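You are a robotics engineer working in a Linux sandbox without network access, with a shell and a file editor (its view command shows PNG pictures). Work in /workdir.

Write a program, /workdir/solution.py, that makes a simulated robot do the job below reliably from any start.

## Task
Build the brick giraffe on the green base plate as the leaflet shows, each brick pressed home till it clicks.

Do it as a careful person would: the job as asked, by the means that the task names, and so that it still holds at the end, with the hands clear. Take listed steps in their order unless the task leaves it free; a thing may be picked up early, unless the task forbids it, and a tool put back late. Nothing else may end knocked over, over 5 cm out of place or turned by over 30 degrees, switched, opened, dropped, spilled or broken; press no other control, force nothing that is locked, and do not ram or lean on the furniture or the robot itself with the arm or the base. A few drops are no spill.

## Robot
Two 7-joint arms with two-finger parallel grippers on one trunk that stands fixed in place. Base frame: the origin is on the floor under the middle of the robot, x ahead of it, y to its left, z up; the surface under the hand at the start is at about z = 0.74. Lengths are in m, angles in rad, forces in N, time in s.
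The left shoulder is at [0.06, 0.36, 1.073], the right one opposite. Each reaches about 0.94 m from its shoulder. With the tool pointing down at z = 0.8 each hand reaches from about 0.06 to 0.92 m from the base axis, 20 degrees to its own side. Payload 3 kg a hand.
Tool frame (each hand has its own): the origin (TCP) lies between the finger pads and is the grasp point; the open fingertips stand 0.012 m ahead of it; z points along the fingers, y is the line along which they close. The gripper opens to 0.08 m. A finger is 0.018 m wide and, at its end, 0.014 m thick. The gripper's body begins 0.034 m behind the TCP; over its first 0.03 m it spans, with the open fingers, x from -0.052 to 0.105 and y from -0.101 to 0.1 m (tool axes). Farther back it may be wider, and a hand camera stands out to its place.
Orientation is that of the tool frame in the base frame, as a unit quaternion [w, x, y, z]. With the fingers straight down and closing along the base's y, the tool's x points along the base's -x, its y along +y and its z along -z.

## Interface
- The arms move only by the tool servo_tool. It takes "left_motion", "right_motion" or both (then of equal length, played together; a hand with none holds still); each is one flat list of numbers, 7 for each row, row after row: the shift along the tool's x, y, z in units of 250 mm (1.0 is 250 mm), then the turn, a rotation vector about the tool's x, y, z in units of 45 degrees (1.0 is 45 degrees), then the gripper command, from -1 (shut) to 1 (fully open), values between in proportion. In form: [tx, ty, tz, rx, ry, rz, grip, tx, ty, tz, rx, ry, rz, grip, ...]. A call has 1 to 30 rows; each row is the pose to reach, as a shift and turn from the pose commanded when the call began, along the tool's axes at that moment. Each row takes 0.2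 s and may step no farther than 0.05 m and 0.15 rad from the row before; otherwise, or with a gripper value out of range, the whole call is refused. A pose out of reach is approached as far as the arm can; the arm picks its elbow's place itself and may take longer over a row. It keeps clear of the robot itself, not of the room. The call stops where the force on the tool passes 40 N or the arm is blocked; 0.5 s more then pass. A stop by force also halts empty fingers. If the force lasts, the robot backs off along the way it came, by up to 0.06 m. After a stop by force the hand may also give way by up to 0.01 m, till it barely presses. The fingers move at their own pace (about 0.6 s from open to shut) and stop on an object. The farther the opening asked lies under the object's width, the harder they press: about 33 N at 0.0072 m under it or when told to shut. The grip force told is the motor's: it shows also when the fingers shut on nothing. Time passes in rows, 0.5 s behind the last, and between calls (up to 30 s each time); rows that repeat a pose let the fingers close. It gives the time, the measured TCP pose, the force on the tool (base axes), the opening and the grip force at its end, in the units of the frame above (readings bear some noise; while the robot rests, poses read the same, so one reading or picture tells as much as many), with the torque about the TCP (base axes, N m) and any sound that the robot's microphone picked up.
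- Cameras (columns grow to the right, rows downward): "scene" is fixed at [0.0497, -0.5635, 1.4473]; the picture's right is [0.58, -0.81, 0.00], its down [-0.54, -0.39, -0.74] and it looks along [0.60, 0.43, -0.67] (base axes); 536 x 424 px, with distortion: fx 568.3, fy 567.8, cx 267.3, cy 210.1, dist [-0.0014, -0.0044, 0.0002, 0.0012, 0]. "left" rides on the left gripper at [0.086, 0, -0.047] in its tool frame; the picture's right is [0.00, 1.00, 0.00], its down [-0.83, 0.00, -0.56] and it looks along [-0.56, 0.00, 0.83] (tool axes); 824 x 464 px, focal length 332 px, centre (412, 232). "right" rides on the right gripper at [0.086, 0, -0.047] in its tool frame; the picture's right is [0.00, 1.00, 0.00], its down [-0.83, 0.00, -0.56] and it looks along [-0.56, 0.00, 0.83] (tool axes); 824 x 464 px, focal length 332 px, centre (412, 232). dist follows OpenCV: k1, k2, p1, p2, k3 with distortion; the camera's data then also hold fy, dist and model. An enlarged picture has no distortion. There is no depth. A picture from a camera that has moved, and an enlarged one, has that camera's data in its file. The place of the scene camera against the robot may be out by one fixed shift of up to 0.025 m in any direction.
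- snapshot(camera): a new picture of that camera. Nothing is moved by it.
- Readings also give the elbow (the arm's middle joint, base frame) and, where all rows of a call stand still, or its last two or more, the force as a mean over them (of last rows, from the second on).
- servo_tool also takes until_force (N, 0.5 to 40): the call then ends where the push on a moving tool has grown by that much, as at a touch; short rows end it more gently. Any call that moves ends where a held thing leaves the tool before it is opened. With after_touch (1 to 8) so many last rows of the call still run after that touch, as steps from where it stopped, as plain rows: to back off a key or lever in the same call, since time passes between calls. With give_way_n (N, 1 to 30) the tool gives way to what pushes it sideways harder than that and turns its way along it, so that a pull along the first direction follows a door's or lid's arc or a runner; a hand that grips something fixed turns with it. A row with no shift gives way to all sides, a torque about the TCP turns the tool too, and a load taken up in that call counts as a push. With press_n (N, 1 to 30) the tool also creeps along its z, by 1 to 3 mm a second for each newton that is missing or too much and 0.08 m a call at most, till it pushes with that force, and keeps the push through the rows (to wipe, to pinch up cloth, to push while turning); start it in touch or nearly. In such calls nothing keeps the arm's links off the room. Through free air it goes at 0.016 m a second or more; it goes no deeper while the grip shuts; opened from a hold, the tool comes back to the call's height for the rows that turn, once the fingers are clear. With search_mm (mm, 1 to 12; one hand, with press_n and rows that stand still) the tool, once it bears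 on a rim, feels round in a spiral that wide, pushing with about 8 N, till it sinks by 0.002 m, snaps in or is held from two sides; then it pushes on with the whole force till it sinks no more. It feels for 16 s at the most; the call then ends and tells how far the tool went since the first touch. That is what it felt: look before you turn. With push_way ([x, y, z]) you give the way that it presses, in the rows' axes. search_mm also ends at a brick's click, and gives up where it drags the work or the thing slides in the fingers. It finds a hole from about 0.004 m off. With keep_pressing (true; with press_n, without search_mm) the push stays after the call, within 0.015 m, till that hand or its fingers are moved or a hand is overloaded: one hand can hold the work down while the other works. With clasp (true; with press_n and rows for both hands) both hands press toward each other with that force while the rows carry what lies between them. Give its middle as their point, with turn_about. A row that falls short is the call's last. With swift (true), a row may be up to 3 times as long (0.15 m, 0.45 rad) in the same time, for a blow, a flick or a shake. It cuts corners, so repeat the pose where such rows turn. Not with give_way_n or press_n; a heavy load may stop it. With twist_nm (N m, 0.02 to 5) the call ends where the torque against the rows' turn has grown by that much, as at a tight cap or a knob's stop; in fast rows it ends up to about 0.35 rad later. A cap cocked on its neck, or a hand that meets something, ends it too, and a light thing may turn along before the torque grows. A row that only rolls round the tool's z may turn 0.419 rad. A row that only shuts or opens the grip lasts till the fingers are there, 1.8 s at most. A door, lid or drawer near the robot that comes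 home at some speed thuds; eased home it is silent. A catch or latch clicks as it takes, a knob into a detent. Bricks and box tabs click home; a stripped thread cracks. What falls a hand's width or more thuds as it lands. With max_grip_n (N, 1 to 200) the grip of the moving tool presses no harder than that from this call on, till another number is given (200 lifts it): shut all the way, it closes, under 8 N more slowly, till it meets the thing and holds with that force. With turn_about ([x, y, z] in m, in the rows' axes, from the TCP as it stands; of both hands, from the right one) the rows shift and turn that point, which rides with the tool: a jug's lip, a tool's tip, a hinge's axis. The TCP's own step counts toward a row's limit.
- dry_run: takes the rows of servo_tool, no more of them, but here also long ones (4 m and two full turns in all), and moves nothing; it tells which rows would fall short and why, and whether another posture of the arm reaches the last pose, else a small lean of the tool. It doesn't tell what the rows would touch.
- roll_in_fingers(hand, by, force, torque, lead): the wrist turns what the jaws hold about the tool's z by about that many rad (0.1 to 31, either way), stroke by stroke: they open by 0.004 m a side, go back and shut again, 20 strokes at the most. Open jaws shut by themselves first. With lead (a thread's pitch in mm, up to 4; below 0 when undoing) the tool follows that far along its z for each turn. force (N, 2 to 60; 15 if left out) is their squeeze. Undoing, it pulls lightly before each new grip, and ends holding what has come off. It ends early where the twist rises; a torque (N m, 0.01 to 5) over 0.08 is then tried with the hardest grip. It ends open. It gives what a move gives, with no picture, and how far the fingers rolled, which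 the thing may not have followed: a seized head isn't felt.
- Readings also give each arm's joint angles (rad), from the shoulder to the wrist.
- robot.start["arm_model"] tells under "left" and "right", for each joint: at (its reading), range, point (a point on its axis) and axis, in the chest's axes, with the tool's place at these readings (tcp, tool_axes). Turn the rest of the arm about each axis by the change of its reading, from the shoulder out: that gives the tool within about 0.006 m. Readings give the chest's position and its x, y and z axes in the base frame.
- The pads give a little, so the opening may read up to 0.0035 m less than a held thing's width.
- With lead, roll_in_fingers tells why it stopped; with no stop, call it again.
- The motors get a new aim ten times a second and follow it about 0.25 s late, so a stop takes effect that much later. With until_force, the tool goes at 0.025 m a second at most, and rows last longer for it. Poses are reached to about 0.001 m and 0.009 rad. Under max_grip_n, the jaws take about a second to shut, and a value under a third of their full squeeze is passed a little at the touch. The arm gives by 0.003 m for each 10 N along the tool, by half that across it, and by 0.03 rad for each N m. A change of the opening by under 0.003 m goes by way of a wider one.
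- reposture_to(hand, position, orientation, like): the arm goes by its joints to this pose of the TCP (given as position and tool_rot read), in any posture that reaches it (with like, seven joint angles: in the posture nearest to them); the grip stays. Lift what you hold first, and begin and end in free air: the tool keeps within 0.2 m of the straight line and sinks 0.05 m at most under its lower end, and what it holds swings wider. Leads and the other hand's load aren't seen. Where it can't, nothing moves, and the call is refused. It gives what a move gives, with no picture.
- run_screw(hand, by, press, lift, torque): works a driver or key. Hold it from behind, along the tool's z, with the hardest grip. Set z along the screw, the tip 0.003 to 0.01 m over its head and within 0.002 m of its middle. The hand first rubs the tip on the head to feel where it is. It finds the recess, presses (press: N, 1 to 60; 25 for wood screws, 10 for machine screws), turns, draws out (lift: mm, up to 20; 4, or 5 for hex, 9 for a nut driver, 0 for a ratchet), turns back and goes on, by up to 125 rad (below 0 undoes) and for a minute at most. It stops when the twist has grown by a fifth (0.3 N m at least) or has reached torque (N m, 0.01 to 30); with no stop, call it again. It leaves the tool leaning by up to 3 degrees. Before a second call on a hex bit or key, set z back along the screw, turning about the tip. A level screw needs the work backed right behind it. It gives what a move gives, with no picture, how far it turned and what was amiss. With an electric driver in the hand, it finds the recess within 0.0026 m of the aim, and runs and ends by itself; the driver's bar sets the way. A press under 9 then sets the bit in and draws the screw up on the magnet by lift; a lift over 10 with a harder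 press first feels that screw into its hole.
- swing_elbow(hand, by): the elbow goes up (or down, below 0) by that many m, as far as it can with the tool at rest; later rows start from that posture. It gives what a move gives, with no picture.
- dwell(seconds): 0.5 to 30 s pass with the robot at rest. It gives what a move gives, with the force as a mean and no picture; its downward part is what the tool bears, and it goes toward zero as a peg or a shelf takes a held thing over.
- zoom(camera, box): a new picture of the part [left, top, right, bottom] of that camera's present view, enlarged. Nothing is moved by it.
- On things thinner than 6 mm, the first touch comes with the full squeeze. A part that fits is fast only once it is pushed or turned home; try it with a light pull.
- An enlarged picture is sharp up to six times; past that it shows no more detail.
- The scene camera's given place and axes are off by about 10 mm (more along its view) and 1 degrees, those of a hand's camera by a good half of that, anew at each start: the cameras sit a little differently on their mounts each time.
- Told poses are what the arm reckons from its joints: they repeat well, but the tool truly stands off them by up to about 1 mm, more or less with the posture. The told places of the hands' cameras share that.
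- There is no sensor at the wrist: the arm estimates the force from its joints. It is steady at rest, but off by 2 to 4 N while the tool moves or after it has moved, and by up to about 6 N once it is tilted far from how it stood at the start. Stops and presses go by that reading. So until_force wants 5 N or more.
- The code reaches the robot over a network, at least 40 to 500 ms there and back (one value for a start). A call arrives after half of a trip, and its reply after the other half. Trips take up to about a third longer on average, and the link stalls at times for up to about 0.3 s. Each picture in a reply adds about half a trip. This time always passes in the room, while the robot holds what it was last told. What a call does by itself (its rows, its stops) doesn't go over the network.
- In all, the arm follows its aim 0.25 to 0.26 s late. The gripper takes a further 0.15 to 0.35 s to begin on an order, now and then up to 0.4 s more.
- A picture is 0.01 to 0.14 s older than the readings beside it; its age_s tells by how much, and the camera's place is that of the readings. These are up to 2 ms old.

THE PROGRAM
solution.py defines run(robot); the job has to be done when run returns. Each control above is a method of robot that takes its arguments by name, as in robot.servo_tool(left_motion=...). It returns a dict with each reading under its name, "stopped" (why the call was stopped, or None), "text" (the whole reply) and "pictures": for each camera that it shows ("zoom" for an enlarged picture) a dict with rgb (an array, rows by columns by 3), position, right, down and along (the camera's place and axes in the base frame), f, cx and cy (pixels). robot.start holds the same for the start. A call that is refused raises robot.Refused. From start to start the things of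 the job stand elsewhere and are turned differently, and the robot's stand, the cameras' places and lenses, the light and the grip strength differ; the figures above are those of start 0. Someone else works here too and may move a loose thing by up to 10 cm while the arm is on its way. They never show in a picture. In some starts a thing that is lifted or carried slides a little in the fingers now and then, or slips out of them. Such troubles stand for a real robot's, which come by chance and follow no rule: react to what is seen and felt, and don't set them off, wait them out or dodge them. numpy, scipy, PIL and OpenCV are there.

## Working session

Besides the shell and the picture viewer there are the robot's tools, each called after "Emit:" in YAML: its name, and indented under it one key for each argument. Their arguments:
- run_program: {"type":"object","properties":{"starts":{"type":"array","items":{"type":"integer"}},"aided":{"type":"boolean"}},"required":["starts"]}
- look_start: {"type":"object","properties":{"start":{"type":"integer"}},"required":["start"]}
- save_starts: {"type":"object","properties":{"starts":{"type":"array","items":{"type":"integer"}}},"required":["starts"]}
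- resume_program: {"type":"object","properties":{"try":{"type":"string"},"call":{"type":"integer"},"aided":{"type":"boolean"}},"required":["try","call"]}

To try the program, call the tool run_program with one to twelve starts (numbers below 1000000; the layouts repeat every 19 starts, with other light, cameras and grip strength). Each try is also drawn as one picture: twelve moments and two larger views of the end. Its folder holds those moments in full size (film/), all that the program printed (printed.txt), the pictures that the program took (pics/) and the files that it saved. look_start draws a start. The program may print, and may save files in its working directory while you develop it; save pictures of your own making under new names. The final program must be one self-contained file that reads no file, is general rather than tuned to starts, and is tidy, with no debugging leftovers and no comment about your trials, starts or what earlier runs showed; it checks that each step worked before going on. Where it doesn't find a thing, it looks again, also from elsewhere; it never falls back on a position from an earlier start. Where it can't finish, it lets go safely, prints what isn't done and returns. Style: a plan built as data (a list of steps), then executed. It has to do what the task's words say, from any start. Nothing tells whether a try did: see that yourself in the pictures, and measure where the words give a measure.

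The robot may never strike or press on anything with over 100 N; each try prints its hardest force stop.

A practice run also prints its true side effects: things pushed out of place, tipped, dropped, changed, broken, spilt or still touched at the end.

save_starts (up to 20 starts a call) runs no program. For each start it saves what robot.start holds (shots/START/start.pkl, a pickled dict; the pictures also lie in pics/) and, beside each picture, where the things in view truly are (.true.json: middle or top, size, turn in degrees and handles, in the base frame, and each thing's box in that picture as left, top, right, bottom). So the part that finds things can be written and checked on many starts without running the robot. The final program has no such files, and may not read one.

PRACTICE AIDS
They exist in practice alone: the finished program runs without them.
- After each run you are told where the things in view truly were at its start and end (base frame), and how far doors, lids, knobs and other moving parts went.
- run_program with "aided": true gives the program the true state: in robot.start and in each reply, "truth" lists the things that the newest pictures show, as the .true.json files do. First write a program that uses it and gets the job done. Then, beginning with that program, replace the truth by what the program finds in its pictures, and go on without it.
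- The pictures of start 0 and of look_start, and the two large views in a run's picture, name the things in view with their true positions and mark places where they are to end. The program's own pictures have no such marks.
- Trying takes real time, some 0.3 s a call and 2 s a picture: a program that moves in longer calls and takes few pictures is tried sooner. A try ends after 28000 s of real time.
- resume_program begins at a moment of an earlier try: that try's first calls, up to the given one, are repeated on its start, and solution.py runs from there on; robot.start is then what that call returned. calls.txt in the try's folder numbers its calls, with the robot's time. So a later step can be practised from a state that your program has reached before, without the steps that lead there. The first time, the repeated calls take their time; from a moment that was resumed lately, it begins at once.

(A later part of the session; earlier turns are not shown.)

Emit:
run_program:
  starts: [43,45,46,47,49,50,52,53,73,55]

```text
start 43: the program ran to its end; ended at 975 s after 404 calls; force stops 0; side effects: none; picture: runs/017_start43/film.png
truly, at the start (base frame, m): green base plate middle [0.708, -0.137, 0.754], turned 91.0 degrees; black two-by-two brick middle [0.734, -0.349, 0.761], turned -66.0 degrees; black two-by-two brick middle [0.829, -0.118, 0.761], turned 21.0 degrees; light green two-by-two brick middle [0.801, -0.307, 0.761], turned -43.0 degrees; yellow two-by-two brick middle [0.59, -0.421, 0.761], turned 103.0 degrees; yellow two-by-two brick middle [0.808, -0.198, 0.761], turned 84.0 degrees; yellow two-by-two brick middle [0.819, 0.044, 0.761], turned 35.0 degrees; yellow two-by-two brick middle [0.84, -0.043, 0.761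], turned -11.0 degrees; yellow two-by-six brick middle [0.692, 0.15, 0.761], turned 84.0 degrees; yellow two-by-two sloped brick middle [0.739, 0.361, 0.752], turned -85.0 degrees; brown two-by-two brick middle [0.605, -0.096, 0.761], turned -26.0 degrees; yellow two-by-two brick middle [0.855, 0.208, 0.761], turned 169.0 degrees; yellow two-by-two sloped brick middle [0.815, 0.391, 0.752], turned 7.0 degrees; brown two-by-two brick middle [0.766, -0.462, 0.761], turned -71.0 degrees; yellow two-by-two brick middle [0.678, 0.237, 0.761], turned 98.0 degrees; brown two-by-two brick middle [0.788, 0.14, 0.761], turned -5.0 degrees
truly, at the end (base frame, m): green base plate middle [0.712, -0.139, 0.754], turned 89.0 degrees; black two-by-two brick middle [0.713, -0.091, 0.767], turned -91.0 degrees; black two-by-two brick middle [0.712, -0.155, 0.767], turned 89.0 degrees; light green two-by-two brick middle [0.679, -0.202, 0.767], turned -1.0 degrees; yellow two-by-two brick middle [0.712, -0.155, 0.786], turned 89.0 degrees; yellow two-by-two brick middle [0.713, -0.091, 0.786], turned 89.0 degrees; yellow two-by-two brick middle [0.712, -0.155, 0.806], turned 89.0 degrees; yellow two-by-two brick middle [0.712, -0.091, 0.806], turned -91.0 degrees; yellow two-by-six brick middle [0.712, -0.123, 0.825], turned -91.0 degrees; yellow two-by-two sloped brick middle [0.711, -0.123, 0.863], turned 90.0 degrees; brown two-by-two brick middle [0.712, -0.123, 0.844], turned 89.0 degrees; yellow two-by-two brick middle [0.711, -0.155, 0.844], turned 179.0 degrees; yellow two-by-two sloped brick middle [0.712, -0.091, 0.844], turned 89.0 degrees; brown two-by-two brick middle [0.711, -0.155, 0.863], turned -91.0 degrees; yellow two-by-two brick middle [0.711, -0.154, 0.882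], turned 89.0 degrees; brown two-by-two brick middle [0.71, -0.154, 0.902], turned -1.0 degrees
20 of 20 bricks are built in
real 1255 sim 975.2

start 45: the program ran to its end; ended at 729 s after 298 calls; force stops 0; side effects: none; picture: runs/017_start45/film.png
truly, at the start (base frame, m): green base plate middle [0.607, -0.098, 0.754], turned 91.0 degrees; black two-by-two brick middle [0.635, -0.257, 0.761], turned 171.0 degrees; black two-by-two brick middle [0.707, -0.379, 0.761], turned -78.0 degrees; light green two-by-two brick middle [0.599, -0.459, 0.761], turned -133.0 degrees; yellow two-by-two brick middle [0.699, -0.083, 0.761], turned 119.0 degrees; yellow two-by-two brick middle [0.549, -0.386, 0.761], turned -100.0 degrees; yellow two-by-two brick middle [0.557, 0.364, 0.752], turned 75.0 degrees; yellow two-by-two brick middle [0.54, -0.448, 0.761], turned -110.0 degrees; yellow two-by-six brick middle [0.73, 0.156, 0.761], turned -121.0 degrees; yellow two-by-two sloped brick middle [0.755, -0.042, 0.761], turned -168.0 degrees; brown two-by-two brick middle [0.546, 0.081, 0.761], turned 98.0 degrees; yellow two-by-two brick middle [0.498, 0.374, 0.752], turned -175.0 degrees; yellow two-by-two sloped brick middle [0.545, 0.03, 0.761], turned -178.0 degrees; brown two-by-two brick middle [0.5, -0.167, 0.761], turned -134.0 degrees; yellow two-by-two brick middle [0.698, 0.029, 0.761], turned 84.0 degrees; brown two-by-two brick middle [0.64, 0.37, 0.752], turned -137.0 degrees
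truly, at the end (base frame, m): green base plate middle [0.6, -0.095, 0.754], turned 90.0 degrees; black two-by-two brick middle [0.6, -0.143, 0.767], turned -180.0 degrees; black two-by-two brick middle [0.6, -0.079, 0.767], turned -90.0 degrees; light green two-by-two brick middle [0.632, -0.031, 0.767], turned -90.0 degrees; yellow two-by-two brick middle [0.6, -0.143, 0.786], turned 90.0 degrees; yellow two-by-two brick middle [0.6, -0.079, 0.805], turned -90.0 degrees; yellow two-by-two brick middle [0.599, -0.079, 0.882], turned 90.0 degrees; yellow two-by-two brick middle [0.6, -0.143, 0.805], turned -90.0 degrees; yellow two-by-six brick middle [0.599, -0.111, 0.825], turned -90.0 degrees; yellow two-by-two sloped brick middle [0.599, -0.143, 0.844], turned -90.0 degrees; brown two-by-two brick middle [0.599, -0.079, 0.863], turned 90.0 degrees; yellow two-by-two brick middle [0.599, -0.079, 0.921], turned 180.0 degrees; yellow two-by-two sloped brick middle [0.599, -0.111, 0.863], turned -90.0 degrees; brown two-by-two brick middle [0.599, -0.111, 0.844], turned -90.0 degrees; yellow two-by-two brick middle [0.6, -0.079, 0.786], turned 90.0 degrees; brown two-by-two brick middle [0.599, -0.079, 0.901], turned 180.0 degrees
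20 of 20 bricks are built in
real 991 sim 728.9

start 46: the program ran to its end; ended at 643 s after 269 calls; force stops 0; side effects: none; picture: runs/017_start46/film.png
truly, at the start (base frame, m): green base plate middle [0.607, -0.098, 0.754], turned 91.0 degrees; black two-by-two brick middle [0.625, -0.382, 0.761], turned 30.0 degrees; black two-by-two brick middle [0.723, -0.411, 0.761], turned 5.0 degrees; light green two-by-two brick middle [0.654, -0.314, 0.761], turned 88.0 degrees; yellow two-by-two brick middle [0.495, -0.1, 0.761], turned -21.0 degrees; yellow two-by-two brick middle [0.648, -0.241, 0.761], turned -100.0 degrees; yellow two-by-two brick middle [0.512, -0.005, 0.761], turned 73.0 degrees; yellow two-by-two brick middle [0.724, -0.151, 0.761], turned -38.0 degrees; yellow two-by-six brick middle [0.508, 0.18, 0.761], turned -80.0 degrees; yellow two-by-two sloped brick middle [0.634, 0.06, 0.761], turned 168.0 degrees; brown two-by-two brick middle [0.441, 0.026, 0.752], turned -175.0 degrees; yellow two-by-two brick middle [0.526, 0.092, 0.761], turned -151.0 degrees; yellow two-by-two sloped brick middle [0.805, 0.257, 0.752], turned -109.0 degrees; brown two-by-two brick middle [0.544, -0.355, 0.761], turned 76.0 degrees; yellow two-by-two brick middle [0.728, 0.346, 0.752], turned 45.0 degrees; brown two-by-two brick middle [0.535, 0.39, 0.752], turned 95.0 degrees
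truly, at the end (base frame, m): green base plate middle [0.605, -0.089, 0.754], turned 92.0 degrees; black two-by-two brick middle [0.607, -0.137, 0.767], turned 2.0 degrees; black two-by-two brick middle [0.605, -0.073, 0.767], turned 2.0 degrees; light green two-by-two brick middle [0.635, -0.024, 0.767], turned 2.0 degrees; yellow two-by-two brick middle [0.607, -0.137, 0.805], turned -88.0 degrees; yellow two-by-two brick middle [0.605, -0.073, 0.805], turned -88.0 degrees; yellow two-by-two brick middle [0.605, -0.073, 0.786], turned 92.0 degrees; yellow two-by-two brick middle [0.607, -0.137, 0.786], turned 2.0 degrees; yellow two-by-six brick middle [0.606, -0.105, 0.825], turned -88.0 degrees; yellow two-by-two sloped brick middle [0.607, -0.137, 0.844], turned -88.0 degrees; brown two-by-two brick middle [0.605, -0.073, 0.863], turned -178.0 degrees; yellow two-by-two brick middle [0.605, -0.073, 0.844], turned -178.0 degrees; yellow two-by-two sloped brick middle [0.606, -0.105, 0.863], turned -88.0 degrees; brown two-by-two brick middle [0.606, -0.105, 0.844], turned 92.0 degrees; yellow two-by-two brick middle [0.604, -0.073, 0.921], turned 2.0 degrees; brown two-by-two brick middle [0.604, -0.073, 0.902], turned 92.0 degrees
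20 of 20 bricks are built in
real 868 sim 643.4

start 47: the program ran to its end; ended at 908 s after 359 calls; force stops 0; side effects: none; picture: runs/017_start47/film.png
truly, at the start (base frame, m): green base plate middle [0.557, -0.048, 0.754], turned 91.0 degrees; black two-by-two brick middle [0.563, -0.167, 0.761], turned -28.0 degrees; black two-by-two brick middle [0.475, -0.166, 0.761], turned -150.0 degrees; light green two-by-two brick middle [0.468, -0.107, 0.761], turned -135.0 degrees; yellow two-by-two brick middle [0.644, -0.356, 0.761], turned 30.0 degrees; yellow two-by-two brick middle [0.66, -0.018, 0.761], turned -83.0 degrees; yellow two-by-two brick middle [0.417, 0.401, 0.752], turned -21.0 degrees; yellow two-by-two brick middle [0.392, -0.309, 0.752], turned 61.0 degrees; yellow two-by-six brick middle [0.469, 0.258, 0.761], turned 116.0 degrees; yellow two-by-two sloped brick middle [0.654, 0.152, 0.761], turned -178.0 degrees; brown two-by-two brick middle [0.552, 0.328, 0.761], turned -1.0 degrees; yellow two-by-two brick middle [0.389, 0.341, 0.752], turned -177.0 degrees; yellow two-by-two sloped brick middle [0.557, 0.407, 0.752], turned 67.0 degrees; brown two-by-two brick middle [0.698, -0.247, 0.761], turned 7.0 degrees; yellow two-by-two brick middle [0.494, 0.409, 0.752], turned 73.0 degrees; brown two-by-two brick middle [0.486, 0.113, 0.761], turned -172.0 degrees
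truly, at the end (base frame, m): green base plate middle [0.556, -0.043, 0.754], turned 92.0 degrees; black two-by-two brick middle [0.555, -0.027, 0.767], turned 2.0 degrees; black two-by-two brick middle [0.557, -0.091, 0.767], turned -178.0 degrees; light green two-by-two brick middle [0.586, 0.022, 0.767], turned -178.0 degrees; yellow two-by-two brick middle [0.557, -0.091, 0.805], turned 2.0 degrees; yellow two-by-two brick middle [0.557, -0.091, 0.786], turned -88.0 degrees; yellow two-by-two brick middle [0.555, -0.027, 0.844], turned 2.0 degrees; yellow two-by-two brick middle [0.555, -0.028, 0.921], turned 1.0 degrees; yellow two-by-six brick middle [0.556, -0.059, 0.825], turned 92.0 degrees; yellow two-by-two sloped brick middle [0.557, -0.091, 0.844], turned -88.0 degrees; brown two-by-two brick middle [0.555, -0.028, 0.902], turned 1.0 degrees; yellow two-by-two brick middle [0.555, -0.027, 0.805], turned -178.0 degrees; yellow two-by-two sloped brick middle [0.556, -0.059, 0.863], turned -88.0 degrees; brown two-by-two brick middle [0.556, -0.059, 0.844], turned 92.0 degrees; yellow two-by-two brick middle [0.555, -0.027, 0.882], turned 91.0 degrees; brown two-by-two brick middle [0.555, -0.027, 0.863], turned -179.0 degrees
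  trouble: the brick slipped out of the fingers
20 of 20 bricks are built in
real 1254 sim 908.0

start 49: the program ran to its end; ended at 725 s after 300 calls; force stops 0; side effects: none; picture: runs/017_start49/film.png
truly, at the start (base frame, m): green base plate middle [0.442, -0.176, 0.754], turned 12.0 degrees; black two-by-two brick middle [0.42, -0.512, 0.761], turned -66.0 degrees; black two-by-two brick middle [0.306, -0.486, 0.761], turned 88.0 degrees; light green two-by-two brick middle [0.363, -0.448, 0.761], turned -87.0 degrees; yellow two-by-two brick middle [0.357, -0.317, 0.761], turned 150.0 degrees; yellow two-by-two brick middle [0.284, -0.431, 0.761], turned 63.0 degrees; yellow two-by-two brick middle [0.376, -0.025, 0.761], turned 27.0 degrees; yellow two-by-two brick middle [0.469, -0.484, 0.761], turned -179.0 degrees; yellow two-by-six brick middle [0.357, 0.174, 0.761], turned -91.0 degrees; yellow two-by-two sloped brick middle [0.511, 0.075, 0.761], turned -133.0 degrees; brown two-by-two brick middle [0.294, 0.101, 0.761], turned 67.0 degrees; yellow two-by-two brick middle [0.605, 0.2, 0.752], turned 53.0 degrees; yellow two-by-two sloped brick middle [0.415, 0.123, 0.761], turned -175.0 degrees; brown two-by-two brick middle [0.488, -0.309, 0.761], turned 41.0 degrees; yellow two-by-two brick middle [0.453, -0.001, 0.761], turned -73.0 degrees; brown two-by-two brick middle [0.497, 0.215, 0.761], turned 51.0 degrees
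truly, at the end (base frame, m): green base plate middle [0.444, -0.177, 0.754], turned 11.0 degrees; black two-by-two brick middle [0.492, -0.168, 0.767], turned -79.0 degrees; black two-by-two brick middle [0.429, -0.18, 0.767], turned -169.0 degrees; light green two-by-two brick middle [0.376, -0.157, 0.767], turned -79.0 degrees; yellow two-by-two brick middle [0.429, -0.18, 0.882], turned 101.0 degrees; yellow two-by-two brick middle [0.429, -0.18, 0.921], turned -169.0 degrees; yellow two-by-two brick middle [0.429, -0.18, 0.786], turned 11.0 degrees; yellow two-by-two brick middle [0.492, -0.168, 0.805], turned -170.0 degrees; yellow two-by-six brick middle [0.46, -0.174, 0.825], turned -169.0 degrees; yellow two-by-two sloped brick middle [0.46, -0.174, 0.863], turned 11.0 degrees; brown two-by-two brick middle [0.46, -0.174, 0.844], turned 11.0 degrees; yellow two-by-two brick middle [0.429, -0.18, 0.805], turned 11.0 degrees; yellow two-by-two sloped brick middle [0.492, -0.168, 0.844], turned 11.0 degrees; brown two-by-two brick middle [0.429, -0.18, 0.863], turned 11.0 degrees; yellow two-by-two brick middle [0.492, -0.168, 0.786], turned -79.0 degrees; brown two-by-two brick middle [0.429, -0.18, 0.901], turned 11.0 degrees
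20 of 20 bricks are built in
real 963 sim 725.1

start 50: the program ran to its end; ended at 1130 s after 452 calls; force stops 0; side effects: none; picture: runs/017_start50/film.png
truly, at the start (base frame, m): green base plate middle [0.707, -0.148, 0.754], turned 91.0 degrees; black two-by-two brick middle [0.838, -0.433, 0.761], turned -1.0 degrees; black two-by-two brick middle [0.616, -0.491, 0.761], turned 56.0 degrees; light green two-by-two brick middle [0.837, -0.292, 0.761], turned 22.0 degrees; yellow two-by-two brick middle [0.541, -0.498, 0.752], turned 37.0 degrees; yellow two-by-two brick middle [0.829, -0.219, 0.761], turned 139.0 degrees; yellow two-by-two brick middle [0.718, -0.024, 0.761], turned -6.0 degrees; yellow two-by-two brick middle [0.606, -0.401, 0.761], turned 42.0 degrees; yellow two-by-six brick middle [0.748, 0.323, 0.752], turned 41.0 degrees; yellow two-by-two sloped brick middle [0.543, 0.201, 0.752], turned 80.0 degrees; brown two-by-two brick middle [0.803, 0.128, 0.761], turned 95.0 degrees; yellow two-by-two brick middle [0.856, -0.105, 0.761], turned -115.0 degrees; yellow two-by-two sloped brick middle [0.839, 0.019, 0.761], turned -29.0 degrees; brown two-by-two brick middle [0.829, -0.372, 0.761], turned 139.0 degrees; yellow two-by-two brick middle [0.679, 0.22, 0.761], turned 138.0 degrees; brown two-by-two brick middle [0.622, -0.091, 0.761], turned 136.0 degrees
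truly, at the end (base frame, m): green base plate middle [0.708, -0.149, 0.754], turned 89.0 degrees; black two-by-two brick middle [0.708, -0.133, 0.767], turned -1.0 degrees; black two-by-two brick middle [0.707, -0.197, 0.767], turned 89.0 degrees; light green two-by-two brick middle [0.741, -0.086, 0.767], turned -1.0 degrees; yellow two-by-two brick middle [0.708, -0.133, 0.882], turned 89.0 degrees; yellow two-by-two brick middle [0.708, -0.133, 0.786], turned 89.0 degrees; yellow two-by-two brick middle [0.707, -0.197, 0.786], turned -1.0 degrees; yellow two-by-two brick middle [0.707, -0.197, 0.806], turned -1.0 degrees; yellow two-by-six brick middle [0.708, -0.165, 0.825], turned -91.0 degrees; yellow two-by-two sloped brick middle [0.708, -0.165, 0.863], turned -91.0 degrees; brown two-by-two brick middle [0.708, -0.133, 0.901], turned 90.0 degrees; yellow two-by-two brick middle [0.708, -0.133, 0.805], turned -91.0 degrees; yellow two-by-two sloped brick middle [0.707, -0.197, 0.844], turned -91.0 degrees; brown two-by-two brick middle [0.708, -0.133, 0.863], turned 179.0 degrees; yellow two-by-two brick middle [0.708, -0.133, 0.844], turned 179.0 degrees; brown two-by-two brick middle [0.708, -0.165, 0.844], turned -91.0 degrees
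  trouble: the brick slipped out of the fingers
  trouble: the brick slipped out of the fingers
20 of 20 bricks are built in
real 1453 sim 1129.9

start 52: the program ran to its end; ended at 689 s after 304 calls; force stops 0; side effects: none; picture: runs/017_start52/film.png
truly, at the start (base frame, m): green base plate middle [0.527, -0.071, 0.754], turned -92.0 degrees; black two-by-two brick middle [0.74, -0.12, 0.761], turned 70.0 degrees; black two-by-two brick middle [0.657, -0.422, 0.761], turned -89.0 degrees; light green two-by-two brick middle [0.706, -0.413, 0.761], turned -70.0 degrees; yellow two-by-two brick middle [0.694, -0.261, 0.761], turned -134.0 degrees; yellow two-by-two brick middle [0.604, -0.275, 0.761], turned -161.0 degrees; yellow two-by-two brick middle [0.688, 0.029, 0.761], turned 92.0 degrees; yellow two-by-two brick middle [0.6, -0.41, 0.761], turned -174.0 degrees; yellow two-by-six brick middle [0.52, 0.388, 0.752], turned -164.0 degrees; yellow two-by-two sloped brick middle [0.517, 0.172, 0.761], turned -155.0 degrees; brown two-by-two brick middle [0.75, 0.434, 0.752], turned 50.0 degrees; yellow two-by-two brick middle [0.735, 0.248, 0.761], turned 33.0 degrees; yellow two-by-two sloped brick middle [0.618, 0.438, 0.752], turned 113.0 degrees; brown two-by-two brick middle [0.643, -0.331, 0.761], turned -62.0 degrees; yellow two-by-two brick middle [0.691, 0.108, 0.761], turned 127.0 degrees; brown two-by-two brick middle [0.611, 0.124, 0.761], turned -138.0 degrees
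truly, at the end (base frame, m): green base plate middle [0.527, -0.059, 0.754], turned -92.0 degrees; black two-by-two brick middle [0.525, -0.107, 0.767], turned 88.0 degrees; black two-by-two brick middle [0.527, -0.043, 0.767], turned -92.0 degrees; light green two-by-two brick middle [0.561, 0.004, 0.767], turned -92.0 degrees; yellow two-by-two brick middle [0.525, -0.107, 0.806], turned -92.0 degrees; yellow two-by-two brick middle [0.525, -0.107, 0.786], turned 178.0 degrees; yellow two-by-two brick middle [0.527, -0.043, 0.786], turned 88.0 degrees; yellow two-by-two brick middle [0.527, -0.043, 0.805], turned 178.0 degrees; yellow two-by-six brick middle [0.526, -0.075, 0.825], turned 88.0 degrees; yellow two-by-two sloped brick middle [0.525, -0.107, 0.844], turned -92.0 degrees; brown two-by-two brick middle [0.527, -0.043, 0.902], turned 88.0 degrees; yellow two-by-two brick middle [0.527, -0.043, 0.921], turned -2.0 degrees; yellow two-by-two sloped brick middle [0.526, -0.075, 0.863], turned -92.0 degrees; brown two-by-two brick middle [0.526, -0.075, 0.844], turned -2.0 degrees; yellow two-by-two brick middle [0.527, -0.043, 0.844], turned 88.0 degrees; brown two-by-two brick middle [0.527, -0.043, 0.863], turned 178.0 degrees
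20 of 20 bricks are built in
real 974 sim 689.1

start 53: the program ran to its end; ended at 606 s after 283 calls; force stops 0; side effects: none; picture: runs/017_start53/film.png
truly, at the start (base frame, m): green base plate middle [0.453, 0.001, 0.754], turned -169.0 degrees; black two-by-two brick middle [0.368, 0.108, 0.761], turned -91.0 degrees; black two-by-two brick middle [0.378, -0.354, 0.761], turned 87.0 degrees; light green two-by-two brick middle [0.352, -0.302, 0.761], turned -159.0 degrees; yellow two-by-two brick middle [0.546, -0.239, 0.761], turned 107.0 degrees; yellow two-by-two brick middle [0.445, -0.115, 0.761], turned 105.0 degrees; yellow two-by-two brick middle [0.308, 0.081, 0.761], turned -56.0 degrees; yellow two-by-two brick middle [0.433, -0.295, 0.761], turned -44.0 degrees; yellow two-by-six brick middle [0.377, 0.314, 0.761], turned 169.0 degrees; yellow two-by-two sloped brick middle [0.463, 0.412, 0.752], turned -26.0 degrees; brown two-by-two brick middle [0.331, -0.089, 0.761], turned 164.0 degrees; yellow two-by-two brick middle [0.382, 0.449, 0.752], turned -107.0 degrees; yellow two-by-two sloped brick middle [0.324, 0.157, 0.761], turned 69.0 degrees; brown two-by-two brick middle [0.509, -0.144, 0.761], turned 104.0 degrees; yellow two-by-two brick middle [0.476, 0.111, 0.761], turned 103.0 degrees; brown two-by-two brick middle [0.411, 0.248, 0.761], turned -22.0 degrees
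truly, at the end (base frame, m): green base plate middle [0.451, 0.002, 0.754], turned -169.0 degrees; black two-by-two brick middle [0.498, 0.011, 0.767], turned -79.0 degrees; black two-by-two brick middle [0.435, -0.001, 0.767], turned 101.0 degrees; light green two-by-two brick middle [0.382, 0.021, 0.767], turned -79.0 degrees; yellow two-by-two brick middle [0.435, -0.001, 0.844], turned 101.0 degrees; yellow two-by-two brick middle [0.498, 0.011, 0.786], turned 101.0 degrees; yellow two-by-two brick middle [0.435, -0.001, 0.805], turned -79.0 degrees; yellow two-by-two brick middle [0.435, -0.001, 0.921], turned -79.0 degrees; yellow two-by-six brick middle [0.466, 0.005, 0.825], turned -169.0 degrees; yellow two-by-two sloped brick middle [0.466, 0.005, 0.863], turned 11.0 degrees; brown two-by-two brick middle [0.435, -0.001, 0.863], turned -169.0 degrees; yellow two-by-two brick middle [0.435, -0.001, 0.882], turned -169.0 degrees; yellow two-by-two sloped brick middle [0.498, 0.011, 0.844], turned 11.0 degrees; brown two-by-two brick middle [0.466, 0.005, 0.844], turned -79.0 degrees; yellow two-by-two brick middle [0.435, -0.001, 0.786], turned 101.0 degrees; brown two-by-two brick middle [0.435, -0.001, 0.902], turned 11.0 degrees
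20 of 20 bricks are built in
real 853 sim 606.4

start 73: the program ran to its end; ended at 792 s after 337 calls; force stops 0; side effects: none; picture: runs/017_start73/film.png
truly, at the start (base frame, m): green base plate middle [0.569, 0.134, 0.754], turned 3.0 degrees; black two-by-two brick middle [0.483, 0.024, 0.761], turned 175.0 degrees; black two-by-two brick middle [0.715, -0.238, 0.761], turned 62.0 degrees; light green two-by-two brick middle [0.485, -0.155, 0.761], turned 31.0 degrees; yellow two-by-two brick middle [0.669, -0.037, 0.761], turned 60.0 degrees; yellow two-by-two brick middle [0.564, -0.039, 0.761], turned 141.0 degrees; yellow two-by-two brick middle [0.623, 0.51, 0.752], turned -175.0 degrees; yellow two-by-two brick middle [0.452, -0.036, 0.761], turned -1.0 degrees; yellow two-by-six brick middle [0.529, 0.368, 0.761], turned -89.0 degrees; yellow two-by-two sloped brick middle [0.718, 0.212, 0.761], turned 4.0 degrees; brown two-by-two brick middle [0.717, 0.495, 0.752], turned -116.0 degrees; yellow two-by-two brick middle [0.607, 0.349, 0.761], turned 97.0 degrees; yellow two-by-two sloped brick middle [0.634, 0.421, 0.761], turned 113.0 degrees; brown two-by-two brick middle [0.691, -0.154, 0.761], turned 88.0 degrees; yellow two-by-two brick middle [0.693, 0.049, 0.761], turned -168.0 degrees; brown two-by-two brick middle [0.471, 0.275, 0.761], turned 95.0 degrees
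truly, at the end (base frame, m): green base plate middle [0.568, 0.131, 0.754], turned 4.0 degrees; black two-by-two brick middle [0.521, 0.127, 0.767], turned -176.0 degrees; black two-by-two brick middle [0.584, 0.132, 0.767], turned 94.0 degrees; light green two-by-two brick middle [0.634, 0.103, 0.767], turned 4.0 degrees; yellow two-by-two brick middle [0.584, 0.131, 0.805], turned 94.0 degrees; yellow two-by-two brick middle [0.584, 0.131, 0.786], turned -176.0 degrees; yellow two-by-two brick middle [0.584, 0.131, 0.921], turned -177.0 degrees; yellow two-by-two brick middle [0.521, 0.127, 0.805], turned 4.0 degrees; yellow two-by-six brick middle [0.552, 0.129, 0.825], turned -176.0 degrees; yellow two-by-two sloped brick middle [0.553, 0.129, 0.863], turned -176.0 degrees; brown two-by-two brick middle [0.584, 0.131, 0.863], turned -87.0 degrees; yellow two-by-two brick middle [0.584, 0.131, 0.844], turned 94.0 degrees; yellow two-by-two sloped brick middle [0.521, 0.127, 0.844], turned -176.0 degrees; brown two-by-two brick middle [0.584, 0.131, 0.901], turned 93.0 degrees; yellow two-by-two brick middle [0.521, 0.127, 0.786], turned -176.0 degrees; brown two-by-two brick middle [0.553, 0.129, 0.844], turned -176.0 degrees
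  trouble: the brick slipped out of the fingers
20 of 20 bricks are built in
real 1131 sim 791.8

start 55: the program ran to its end; ended at 956 s after 389 calls; force stops 0; side effects: none; picture: runs/017_start55/film.png
truly, at the start (base frame, m): green base plate middle [0.457, -0.098, 0.754], turned 91.0 degrees; black two-by-two brick middle [0.583, -0.048, 0.761], turned 21.0 degrees; black two-by-two brick middle [0.393, -0.395, 0.761], turned 166.0 degrees; light green two-by-two brick middle [0.293, -0.411, 0.752], turned -27.0 degrees; yellow two-by-two brick middle [0.592, -0.388, 0.761], turned 179.0 degrees; yellow two-by-two brick middle [0.563, -0.327, 0.761], turned 153.0 degrees; yellow two-by-two brick middle [0.343, -0.007, 0.761], turned -146.0 degrees; yellow two-by-two brick middle [0.512, -0.43, 0.761], turned -151.0 degrees; yellow two-by-six brick middle [0.505, 0.066, 0.761], turned 173.0 degrees; yellow two-by-two sloped brick middle [0.341, 0.051, 0.761], turned -97.0 degrees; brown two-by-two brick middle [0.295, 0.32, 0.752], turned -109.0 degrees; yellow two-by-two brick middle [0.594, 0.017, 0.761], turned 160.0 degrees; yellow two-by-two sloped brick middle [0.482, 0.183, 0.761], turned -155.0 degrees; brown two-by-two brick middle [0.344, -0.149, 0.761], turned 177.0 degrees; yellow two-by-two brick middle [0.427, 0.153, 0.761], turned -43.0 degrees; brown two-by-two brick middle [0.548, -0.111, 0.761], turned 147.0 degrees
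truly, at the end (base frame, m): green base plate middle [0.458, -0.097, 0.754], turned 92.0 degrees; black two-by-two brick middle [0.456, -0.049, 0.767], turned 2.0 degrees; black two-by-two brick middle [0.458, -0.113, 0.767], turned -178.0 degrees; light green two-by-two brick middle [0.428, -0.162, 0.767], turned 2.0 degrees; yellow two-by-two brick middle [0.458, -0.113, 0.882], turned -178.0 degrees; yellow two-by-two brick middle [0.458, -0.113, 0.786], turned -178.0 degrees; yellow two-by-two brick middle [0.456, -0.049, 0.805], turned -178.0 degrees; yellow two-by-two brick middle [0.458, -0.113, 0.805], turned -178.0 degrees; yellow two-by-six brick middle [0.457, -0.081, 0.825], turned 92.0 degrees; yellow two-by-two sloped brick middle [0.457, -0.081, 0.863], turned 92.0 degrees; brown two-by-two brick middle [0.458, -0.113, 0.901], turned -88.0 degrees; yellow two-by-two brick middle [0.456, -0.049, 0.786], turned -178.0 degrees; yellow two-by-two sloped brick middle [0.456, -0.049, 0.844], turned 92.0 degrees; brown two-by-two brick middle [0.457, -0.081, 0.844], turned 92.0 degrees; yellow two-by-two brick middle [0.458, -0.113, 0.844], turned 2.0 degrees; brown two-by-two brick middle [0.458, -0.113, 0.863], turned 92.0 degrees
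  trouble: the brick slipped out of the fingers
not done: 1 of the joints did not click home
20 of 20 bricks are built in
real 1302 sim 955.8
```

```bash
cd /workdir && for r in runs/017_*; do echo "== $r pops: $(grep -c 'HEARD.*pop' $r/trace.txt) misses: $(grep -c -- '-> caught' $r/trace.txt) catches: $(grep -c -- '-> caught True' $r/trace.txt)"; done; grep -nE "carry_out|HEARD|press_home l|caught [TF]|PRINT" runs/017_start55/trace.txt | sed 's/  */ /g; s/tilt/t/g' | cut -c1-170 | tail -45
```

```text
== runs/017_start43 pops: 0 misses: 6 catches: 1
== runs/017_start45 pops: 0 misses: 3 catches: 0
== runs/017_start46 pops: 0 misses: 1 catches: 0
== runs/017_start47 pops: 0 misses: 8 catches: 0
== runs/017_start49 pops: 0 misses: 3 catches: 0
== runs/017_start50 pops: 0 misses: 8 catches: 0
== runs/017_start52 pops: 0 misses: 4 catches: 0
== runs/017_start53 pops: 0 misses: 3 catches: 0
== runs/017_start55 pops: 0 misses: 8 catches: 2
== runs/017_start73 pops: 0 misses: 5 catches: 0
325: 430.4 -> press_home loose 0
326: 430.4 carry_out ======== 8 yellow 2x2
344: 450.3 play l 8 {'press_n': 20} [ 457.4 -114.1 850.7] h-88.6 t0.3 err [ 0.1 -0.3 -2.9] F [-2.1 2.2 22.2] op 0.0311 g 24.0 HEARD click
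348: 452.7 -> press_home loose 0
349: 452.7 carry_out ======== 9 brown 2x2
377: 478.6 -> caught False
390: 493.7 play l 8 {'press_n': 20} [456.1 -81.4 850.3] h-88.2 t1.2 err [-0.1 -0.1 -2.9] F [-0.2 1.4 19.1] op 0.0311 g 24.1 HEARD click
394: 495.9 -> press_home loose 0
395: 495.9 carry_out ======== 10 yellow 2x2 slope
413: 519.1 play l 8 {'press_n': 20} [455.4 -48.2 851.2] h-88.4 t1.1 err [ 0. 0.1 -3.1] F [-2.3 0.7 20.2] op 0.031 g 24.2 HEARD click
417: 521.5 -> press_home loose 0
418: 521.5 carry_out ======== 11 brown 2x2
437: 543.8 play r 8 {'press_n': 20} [ 457.1 -111.5 869.6] h1.5 t0.4 err [ 0.6 0.2 -4.1] F [ 0.9 0.1 18.1] op 0.0311 g 24.0 HEARD click
441: 546.6 -> press_home loose 0
442: 546.6 carry_out ======== 12 yellow 2x2 slope
452: 561.8 PRINT trouble: the brick slipped out of the fingers
466: 578.6 carry_out ======== 12 yellow 2x2 slope
487: 642.0 play l 8 {'press_n': 30} [455.8 -80.3 869.7] h-89.0 t1.6 err [ 0. -0.3 -0.6] F [-3.1 0.7 30.9] op 0.0311 g 23.9 HEARD click
491: 644.5 -> press_home loose 0
492: 644.5 carry_out ======== 13 yellow 2x2
521: 670.5 -> caught False
544: 689.7 -> caught False
571: 719.2 -> caught True
586: 750.9 -> press_home loose 1
587: 750.9 carry_out ======== 14 brown 2x2
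617: 798.5 play l 8 {'press_n': 20} [ 456.6 -112.1 908.2] h-177.9 t0.4 err [-0.2 -0.3 -3.2] F [-1.4 2.5 20.8] op 0.0311 g 23.7 HEARD click
621: 801.4 -> press_home loose 1
622: 801.4 carry_out ======== 15 yellow 2x2
640: 823.0 play l 8 {'press_n': 20} [ 456.3 -112.2 927.4] h-178.1 t0.5 err [ 0.1 0. -3.4] F [-1.1 1.1 21.9] op 0.0311 g 23.9 HEARD click
644: 825.5 -> press_home loose 1
645: 825.5 carry_out ======== 16 yellow 2x3
664: 850.8 play r 8 {'press_n': 20} [ 457.6 -111.5 946. ] h91.9 t0.5 err [ 0.2 0.2 -3.4] F [-1.1 -0.6 20.5] op 0.0311 g 24.5 HEARD click
668: 853.0 -> press_home loose 1
669: 853.0 carry_out ======== 17 yellow 2x3 slope
688: 879.2 play l 8 {'press_n': 30} [ 458. -120.5 968.8] h-88.1 t0.3 err [-0.3 0.3 -3.8] F [ 0.3 0.1 30.1] op 0.031 g 23.6 HEARD click
692: 881.5 -> press_home loose 1
693: 881.5 carry_out ======== 18 black horn
709: 900.2 play l 7 {'until_force': 6} [ 449.6 -106.3 984.6] h-88.2 t0.4 err [ 0.4 -0.2 2.2] F [2.1 1.9 1.3] op 0.0149 g 24.2 STOP stopped in row 7 (left hand): the force
715: 905.1 -> press_home loose 1
716: 905.1 carry_out ======== 19 black horn
746: 930.1 -> caught False
760: 947.8 play l 8 {'press_n': 10} [ 465.6 -103.4 984.3] h-178.6 t0.8 err [ 0.1 0.2 -1.3] F [-0.6 0.1 11.2] op 0.0149 g 23.4 HEARD click
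764: 950.2 -> press_home loose 1
766: 955.8 PRINT not done: 1 of the joints did not click home
767: 955.8 PRINT 20 of 20 bricks are built in
```

View /workdir/runs/017_start55/film.png

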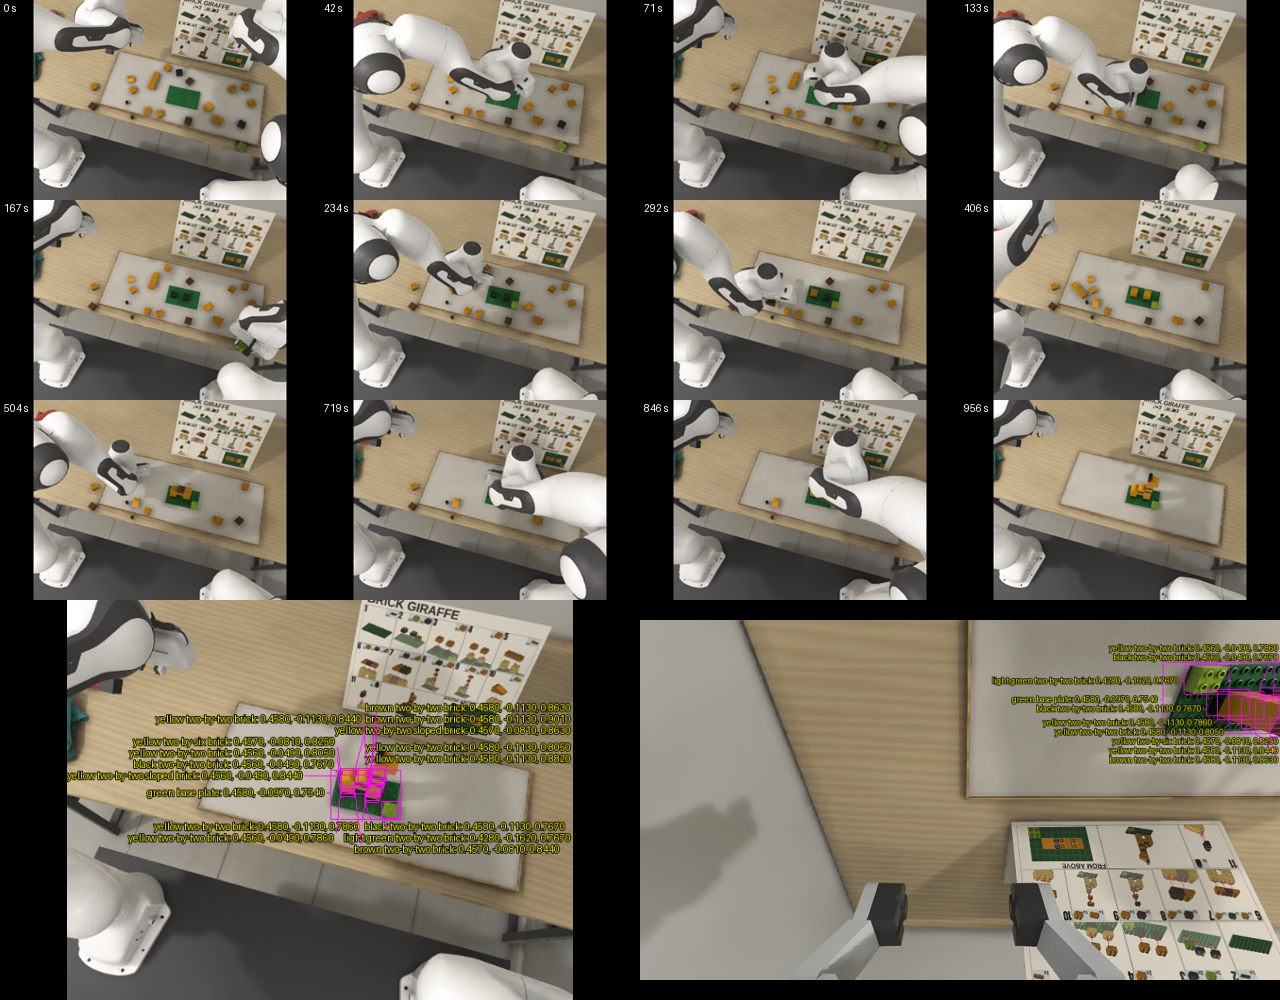

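```bash
cd /workdir && awk '$1>=644 && $1<=751' runs/017_start55/trace.txt | grep -v -e " look " | sed 's/  */ /g; s/tilt/t/g' | cut -c1-175
```

```text
 644.5 play l 4 [453.5 -77.3 898.9] h-88.9 t1.1 err [ -2.3 3. -15.8] F [-0.5 0.5 -1.1] op 0.043 g 0.1 
 644.5 -> press_home loose 0
 644.5 carry_out ======== 13 yellow 2x2
 644.5 pick right yellow 2x2 [ 591.7 -387.8 748.9] h-1.4 t0.0 up 1.00 grip [ 0. 0. 18.5] h90.0 t0.0 open 0.046 cost 0.51
 648.3 play l 13 [ 460.8 345. 1101.1] h0.2 t0.3 err [ 0.8 -0.4 1.1] F [-1.3 1.3 1.1] op 0.043 g 0.0 
 651.1 play r 10 [ 591.3 -388.3 797.5] h-1.5 t0.1 err [-0.4 -0.5 0.1] F [0.8 0.9 0.3] op 0.0461 g 0.0 
 651.1 locate pinpoint sup 0.85 seen 0.40 [ 0.6 -0.2 0.6] r[-0. -0. 0.3]
 654.1 play r 5 {'until_force': 9} [ 592.5 -388.1 767.2] h-1.0 t0.2 err [-0.5 -0.1 -0.2] F [0.2 1.5 1.2] op 0.0461 g 0.1 
 655.6 play r 1 [ 592.5 -388.2 767.1] h-1.0 t0.2 err [ 0. -0.1 -0.1] F [0.1 0.6 1.4] op 0.0311 g 24.0 
 658.8 play r 12 [ 456.7 -110.4 929.4] h1.1 t0.2 err [ 0.5 0.9 -0.4] F [-0.6 3.1 -0.8] op 0.0311 g 23.5 
 658.8 sight 
 658.8 locate measure sup 0.87 seen 0.35 [ 0.2 -0.4 0.4] r[ 0.1 -0. -0.1]
 658.8 locate sight sup 0.82 seen 1.21 [ 0.2 -0.4 -0.6] r[0. 0. 0.1]
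 658.8 -> sight plate [455.9 -95.3 749.1] h-88.6 t0.0 grip [-0. -0.1 17.8] h90.2 t0.1
 658.8 set_on 
 658.8 lower 
 662.2 play r 4 {'until_force': 9} [ 456.9 -111.7 897.3] h1.7 t0.1 err [ 0.7 -0.4 -0.4] F [1. 2.3 0.7] op 0.0311 g 23.9 
 664.1 play r 7 {'until_force': 6} [ 456.2 -110.2 892.8] h1.7 t0.1 err [-0. 1.1 5.6] F [-0.5 1.2 -0.3] op 0.0311 g 24.1 STOP stopped in row 5 (right hand): the force on the to
 664.1 -> lower rel [-1.1 -0. 4.1] r[-0. -0. 0.2]
 666.5 play r 8 {'press_n': 20} [ 456.5 -110.2 892.5] h1.5 t0.3 err [ 0.3 0. -0.3] F [-3.1 1.3 21.4] op 0.0311 g 24.3 
 666.5 locate measure sup 0.87 seen 0.35 [-0. -0.3 0.1] r[-0.2 -0.1 -0.1]
 666.5 -> set_on False rel [-1. 0.1 4. ] r[-0. -0.3 -0.2]
 666.5 caught 
 668.9 play r 5 [ 455. -111.5 895.7] h1.6 t0.4 err [-1.5 -1.3 -9.8] F [ 0.1 1. -0.7] op 0.0311 g 24.1 
 670.5 play r 4 [ 456.6 -110.3 905.7] h1.6 t0.3 err [ 0.1 -0.1 0.2] F [-0.6 0. -1.1] op 0.0311 g 24.0 
 670.5 locate stayed_or_lifted sup 0.76 seen 4.30 [ 0.2 0.3 -0.1] r[-0. 0. 0.1]
 670.5 locate stayed_or_lifted sup 0.24 seen 4.14 [-1.9 -5.6 -0.1] r[1. 0.3 0.1]
 670.5 -> caught False
 676.5 play r 4 [ 456.1 -110.6 930.7] h1.6 t0.2 err [-0.5 -0.3 0. ] F [0.3 0. 0.8] op 0.0311 g 23.5 
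 677.7 play r 2 [ 456.1 -110.4 928.6] h1.6 t0.2 err [-0.3 0.9 0.1] F [0.9 0.9 1.2] op 0.0311 g 24.2 
 677.7 sight 
 677.7 locate measure sup 0.88 seen 0.35 [ 0. 0.2 -0.1] r[ 0.1 -0. 0.1]
 677.7 locate sight sup 0.84 seen 1.20 [-0. 0.2 -0. ] r[ 0. 0. -0.]
 677.7 -> sight plate [456.1 -95.3 749.1] h-88.6 t0.0 grip [-0. -0. 17.7] h90.2 t0.3
 677.7 set_on 
 677.7 lower 
 681.1 play r 4 {'until_force': 9} [ 457. -112.2 897.5] h1.5 t0.6 err [ 0.6 -0.9 -0.1] F [1.4 0.9 2.2] op 0.0311 g 23.8 
 683.1 play r 7 {'until_force': 6} [ 456.8 -110.7 892.7] h1.5 t0.3 err [0.4 0.6 5.6] F [0.6 0.5 1.7] op 0.0311 g 23.9 STOP stopped in row 6 (right hand): the force on the tool
 683.1 -> lower rel [-0.6 0.3 4.1] r[-0.1 0.1 -0.1]
 685.5 play r 8 {'press_n': 20} [ 457.1 -110.6 892.3] h1.5 t0.3 err [ 0.3 0.1 -0.4] F [-2.6 1.9 19.5] op 0.0311 g 24.1 
 685.5 locate measure sup 0.88 seen 0.35 [ 0.1 -0.3 0.3] r[-0.2 -0.3 -0. ]
 685.5 -> set_on False rel [-0.6 0.4 3.9] r[-0.3 -0.3 -0.1]
 685.5 caught 
 688.1 play r 5 [ 455.5 -111.8 897.1] h1.5 t0.3 err [-1.6 -1.2 -8.2] F [ 0.2 1.2 -0.2] op 0.0311 g 24.0 
 689.7 play r 4 [ 456.6 -110.7 905.2] h1.5 t0.3 err [-0.5 -0.1 -0.1] F [0.5 1.6 0.3] op 0.0311 g 24.0 
 689.7 locate stayed_or_lifted sup 0.76 seen 4.27 [ 0.9 -1.8 0.2] r[-0. -0. 0.1]
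 689.7 locate stayed_or_lifted sup 0.27 seen 4.16 [-1. -6.5 -0.6] r[0.7 0.2 0. ]
 689.7 -> caught False
 696.3 play r 4 [ 457.6 -110.9 930.1] h1.5 t0.5 err [ 1. -0.2 -0.1] F [ 0.7 0.4 -0.3] op 0.0311 g 24.1 
 697.5 play r 2 [ 456.3 -111.1 928.1] h1.5 t0.6 err [-0.4 0.2 -0.3] F [ 1.2 1.2 -1.4] op 0.0311 g 24.1 
 697.5 sight 
 697.5 locate measure sup 0.87 seen 0.35 [ 0. 0.3 -0.2] r[ 0.1 -0. 0.1]
 697.5 locate sight sup 0.85 seen 1.20 [ 0.8 -1.4 -0.3] r[ 0. 0. -0.]
 697.5 -> sight plate [454.7 -96.2 748.8] h-88.6 t0.0 grip [-0. -0.1 17.6] h90.2 t0.6
 697.5 set_on 
 697.5 lower 
 700.9 play r 4 {'until_force': 9} [ 454.6 -112.5 897.1] h1.5 t0.7 err [-0.4 0.3 -0.2] F [0. 0.6 1.2] op 0.0311 g 24.3 
 703.1 play r 7 {'until_force': 6} [ 455.4 -113.1 892.7] h1.5 t0.5 err [ 0.4 -0.3 5.9] F [0.5 1.7 0.7] op 0.0311 g 24.1 STOP stopped in row 7 (right hand): the force on the to
 703.1 -> lower rel [1. 0.3 4.4] r[-0.3 -0.1 -0. ]
 705.5 play r 8 {'press_n': 20} [ 455.5 -113. 892.3] h1.4 t0.9 err [ 0.1 0.1 -0.4] F [ 0.2 -1.4 19.5] op 0.0311 g 23.8 
 705.5 locate measure sup 0.88 seen 0.35 [-0.1 -0.3 0.4] r[-0.1 0.3 0. ]
 705.5 -> set_on False rel [0.6 0.1 4.4] r[-0.1 0.7 -0.1]
 705.5 caught 
 707.9 play r 5 [ 453.7 -113.2 895.1] h1.5 t0.3 err [ -1.8 -0.2 -10.2] F [ 1.3 2.9 -1.9] op 0.0311 g 24.2 
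 709.5 play r 4 [ 455.9 -113.7 905.8] h1.5 t0.9 err [ 0.4 -0.7 0.5] F [ 0.8 1.1 -1.2] op 0.0311 g 24.0 
 709.5 locate stayed_or_lifted sup 0.21 seen 4.32 [ 0.9 0. -0.5] r[-0. 0. -0.1]
 709.5 locate stayed_or_lifted sup 0.76 seen 4.05 [-0.5 -0.1 4.5] r[-0.2 0.5 -0. ]
 716.7 play r 9 {'until_force': 6} [ 455.9 -112.7 890.5] h1.5 t0.9 err [0.4 0.3 0.2] F [ 0.9 0.7 -0.4] op 0.0311 g 24.2 
 719.2 play r 8 {'press_n': 30} [ 455.2 -112.1 888. ] h1.5 t1.2 err [-0.7 0.6 -2.5] F [-4.4 -0.3 30.1] op 0.0311 g 24.3 
 719.2 locate measure sup 0.88 seen 0.35 [ 0. -0.1 0.1] r[-0.4 -0.1 0. ]
 719.2 -> caught True
 719.2 press_home 
 722.2 play r 4 [ 453.3 -114.4 920. ] h1.5 t1.2 err [ -1.9 -2.3 -13. ] F [ 0.6 2. -0.4] op 0.043 g 0.1 
 724.7 play r 6 {'until_force': 9} [ 455.7 -111.5 889.2] h1.5 t0.3 err [0.6 0.6 0.1] F [1.2 1.3 1.1] op 0.043 g 0.1 
 726.5 play r 1 [ 455.7 -111.6 889.3] h1.5 t0.2 err [ 0. -0.1 0.1] F [0.3 1. 0.9] op 0.0311 g 23.2 
 728.9 play r 8 {'press_n': 30} [ 455.7 -111.6 888.8] h1.5 t0.9 err [ 0. 0. -0.5] F [-0.2 -1.6 32.5] op 0.0311 g 24.4 
 731.9 play r 4 [ 452.7 -113.5 919.2] h1.5 t0.5 err [ -3. -1.9 -14.6] F [0.8 2. 0.4] op 0.043 g 0.1 
 734.4 play r 5 {'until_force': 9} [ 455.2 -112. 889.5] h1.0 t0.4 err [0.1 0.1 0.4] F [-0.5 2.3 0.9] op 0.043 g 0.1 
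 736.0 play r 1 [ 455.2 -112.1 889.6] h1.0 t0.4 err [ 0. -0.1 0.1] F [-0.5 2.4 0.6] op 0.031 g 24.3 
 738.5 play r 8 {'press_n': 30} [ 455.3 -112.2 889.3] h1.1 t0.5 err [ 0.1 -0.1 -0.3] F [-2.7 1. 31.1] op 0.031 g 24.1 
 740.9 play r 4 [ 452.7 -113.7 920.4] h1.1 t0.6 err [ -2.6 -1.5 -13.9] F [ 0.1 2.8 -0.8] op 0.0439 g 0.1 
 743.4 play r 6 {'until_force': 9} [ 454.4 -112. 889.3] h1.3 t0.2 err [-0.7 0.1 0.2] F [ 1. 2.3 -0.2] op 0.0439 g 0.1 
 745.4 play r 1 [ 454.5 -112. 889.4] h1.3 t0.2 err [0.1 0. 0.1] F [ 1.1 2.6 -0.5] op 0.0311 g 24.1 
 747.8 play r 8 {'press_n': 30} [ 454.8 -112.1 888.4] h1.3 t1.0 err [ 0.3 -0.1 -1. ] F [-2.7 0.9 32. ] op 0.0311 g 24.1 
 750.9 play r 4 [ 452.8 -113.5 919.4] h1.3 t0.1 err [ -2. -1.4 -14. ] F [ 0.6 0.4 -0.6] op 0.043 g 0.0 
 750.9 -> press_home loose 1
 750.9 carry_out ======== 14 brown 2x2
 750.9 pick left brown 2x2 [294.8 319.9 739.9] h70.4 t0.0 up 1.00 grip [ 0. 0. 18.5] h-0.0 t21.2 open 0.045 cost 0.37
```

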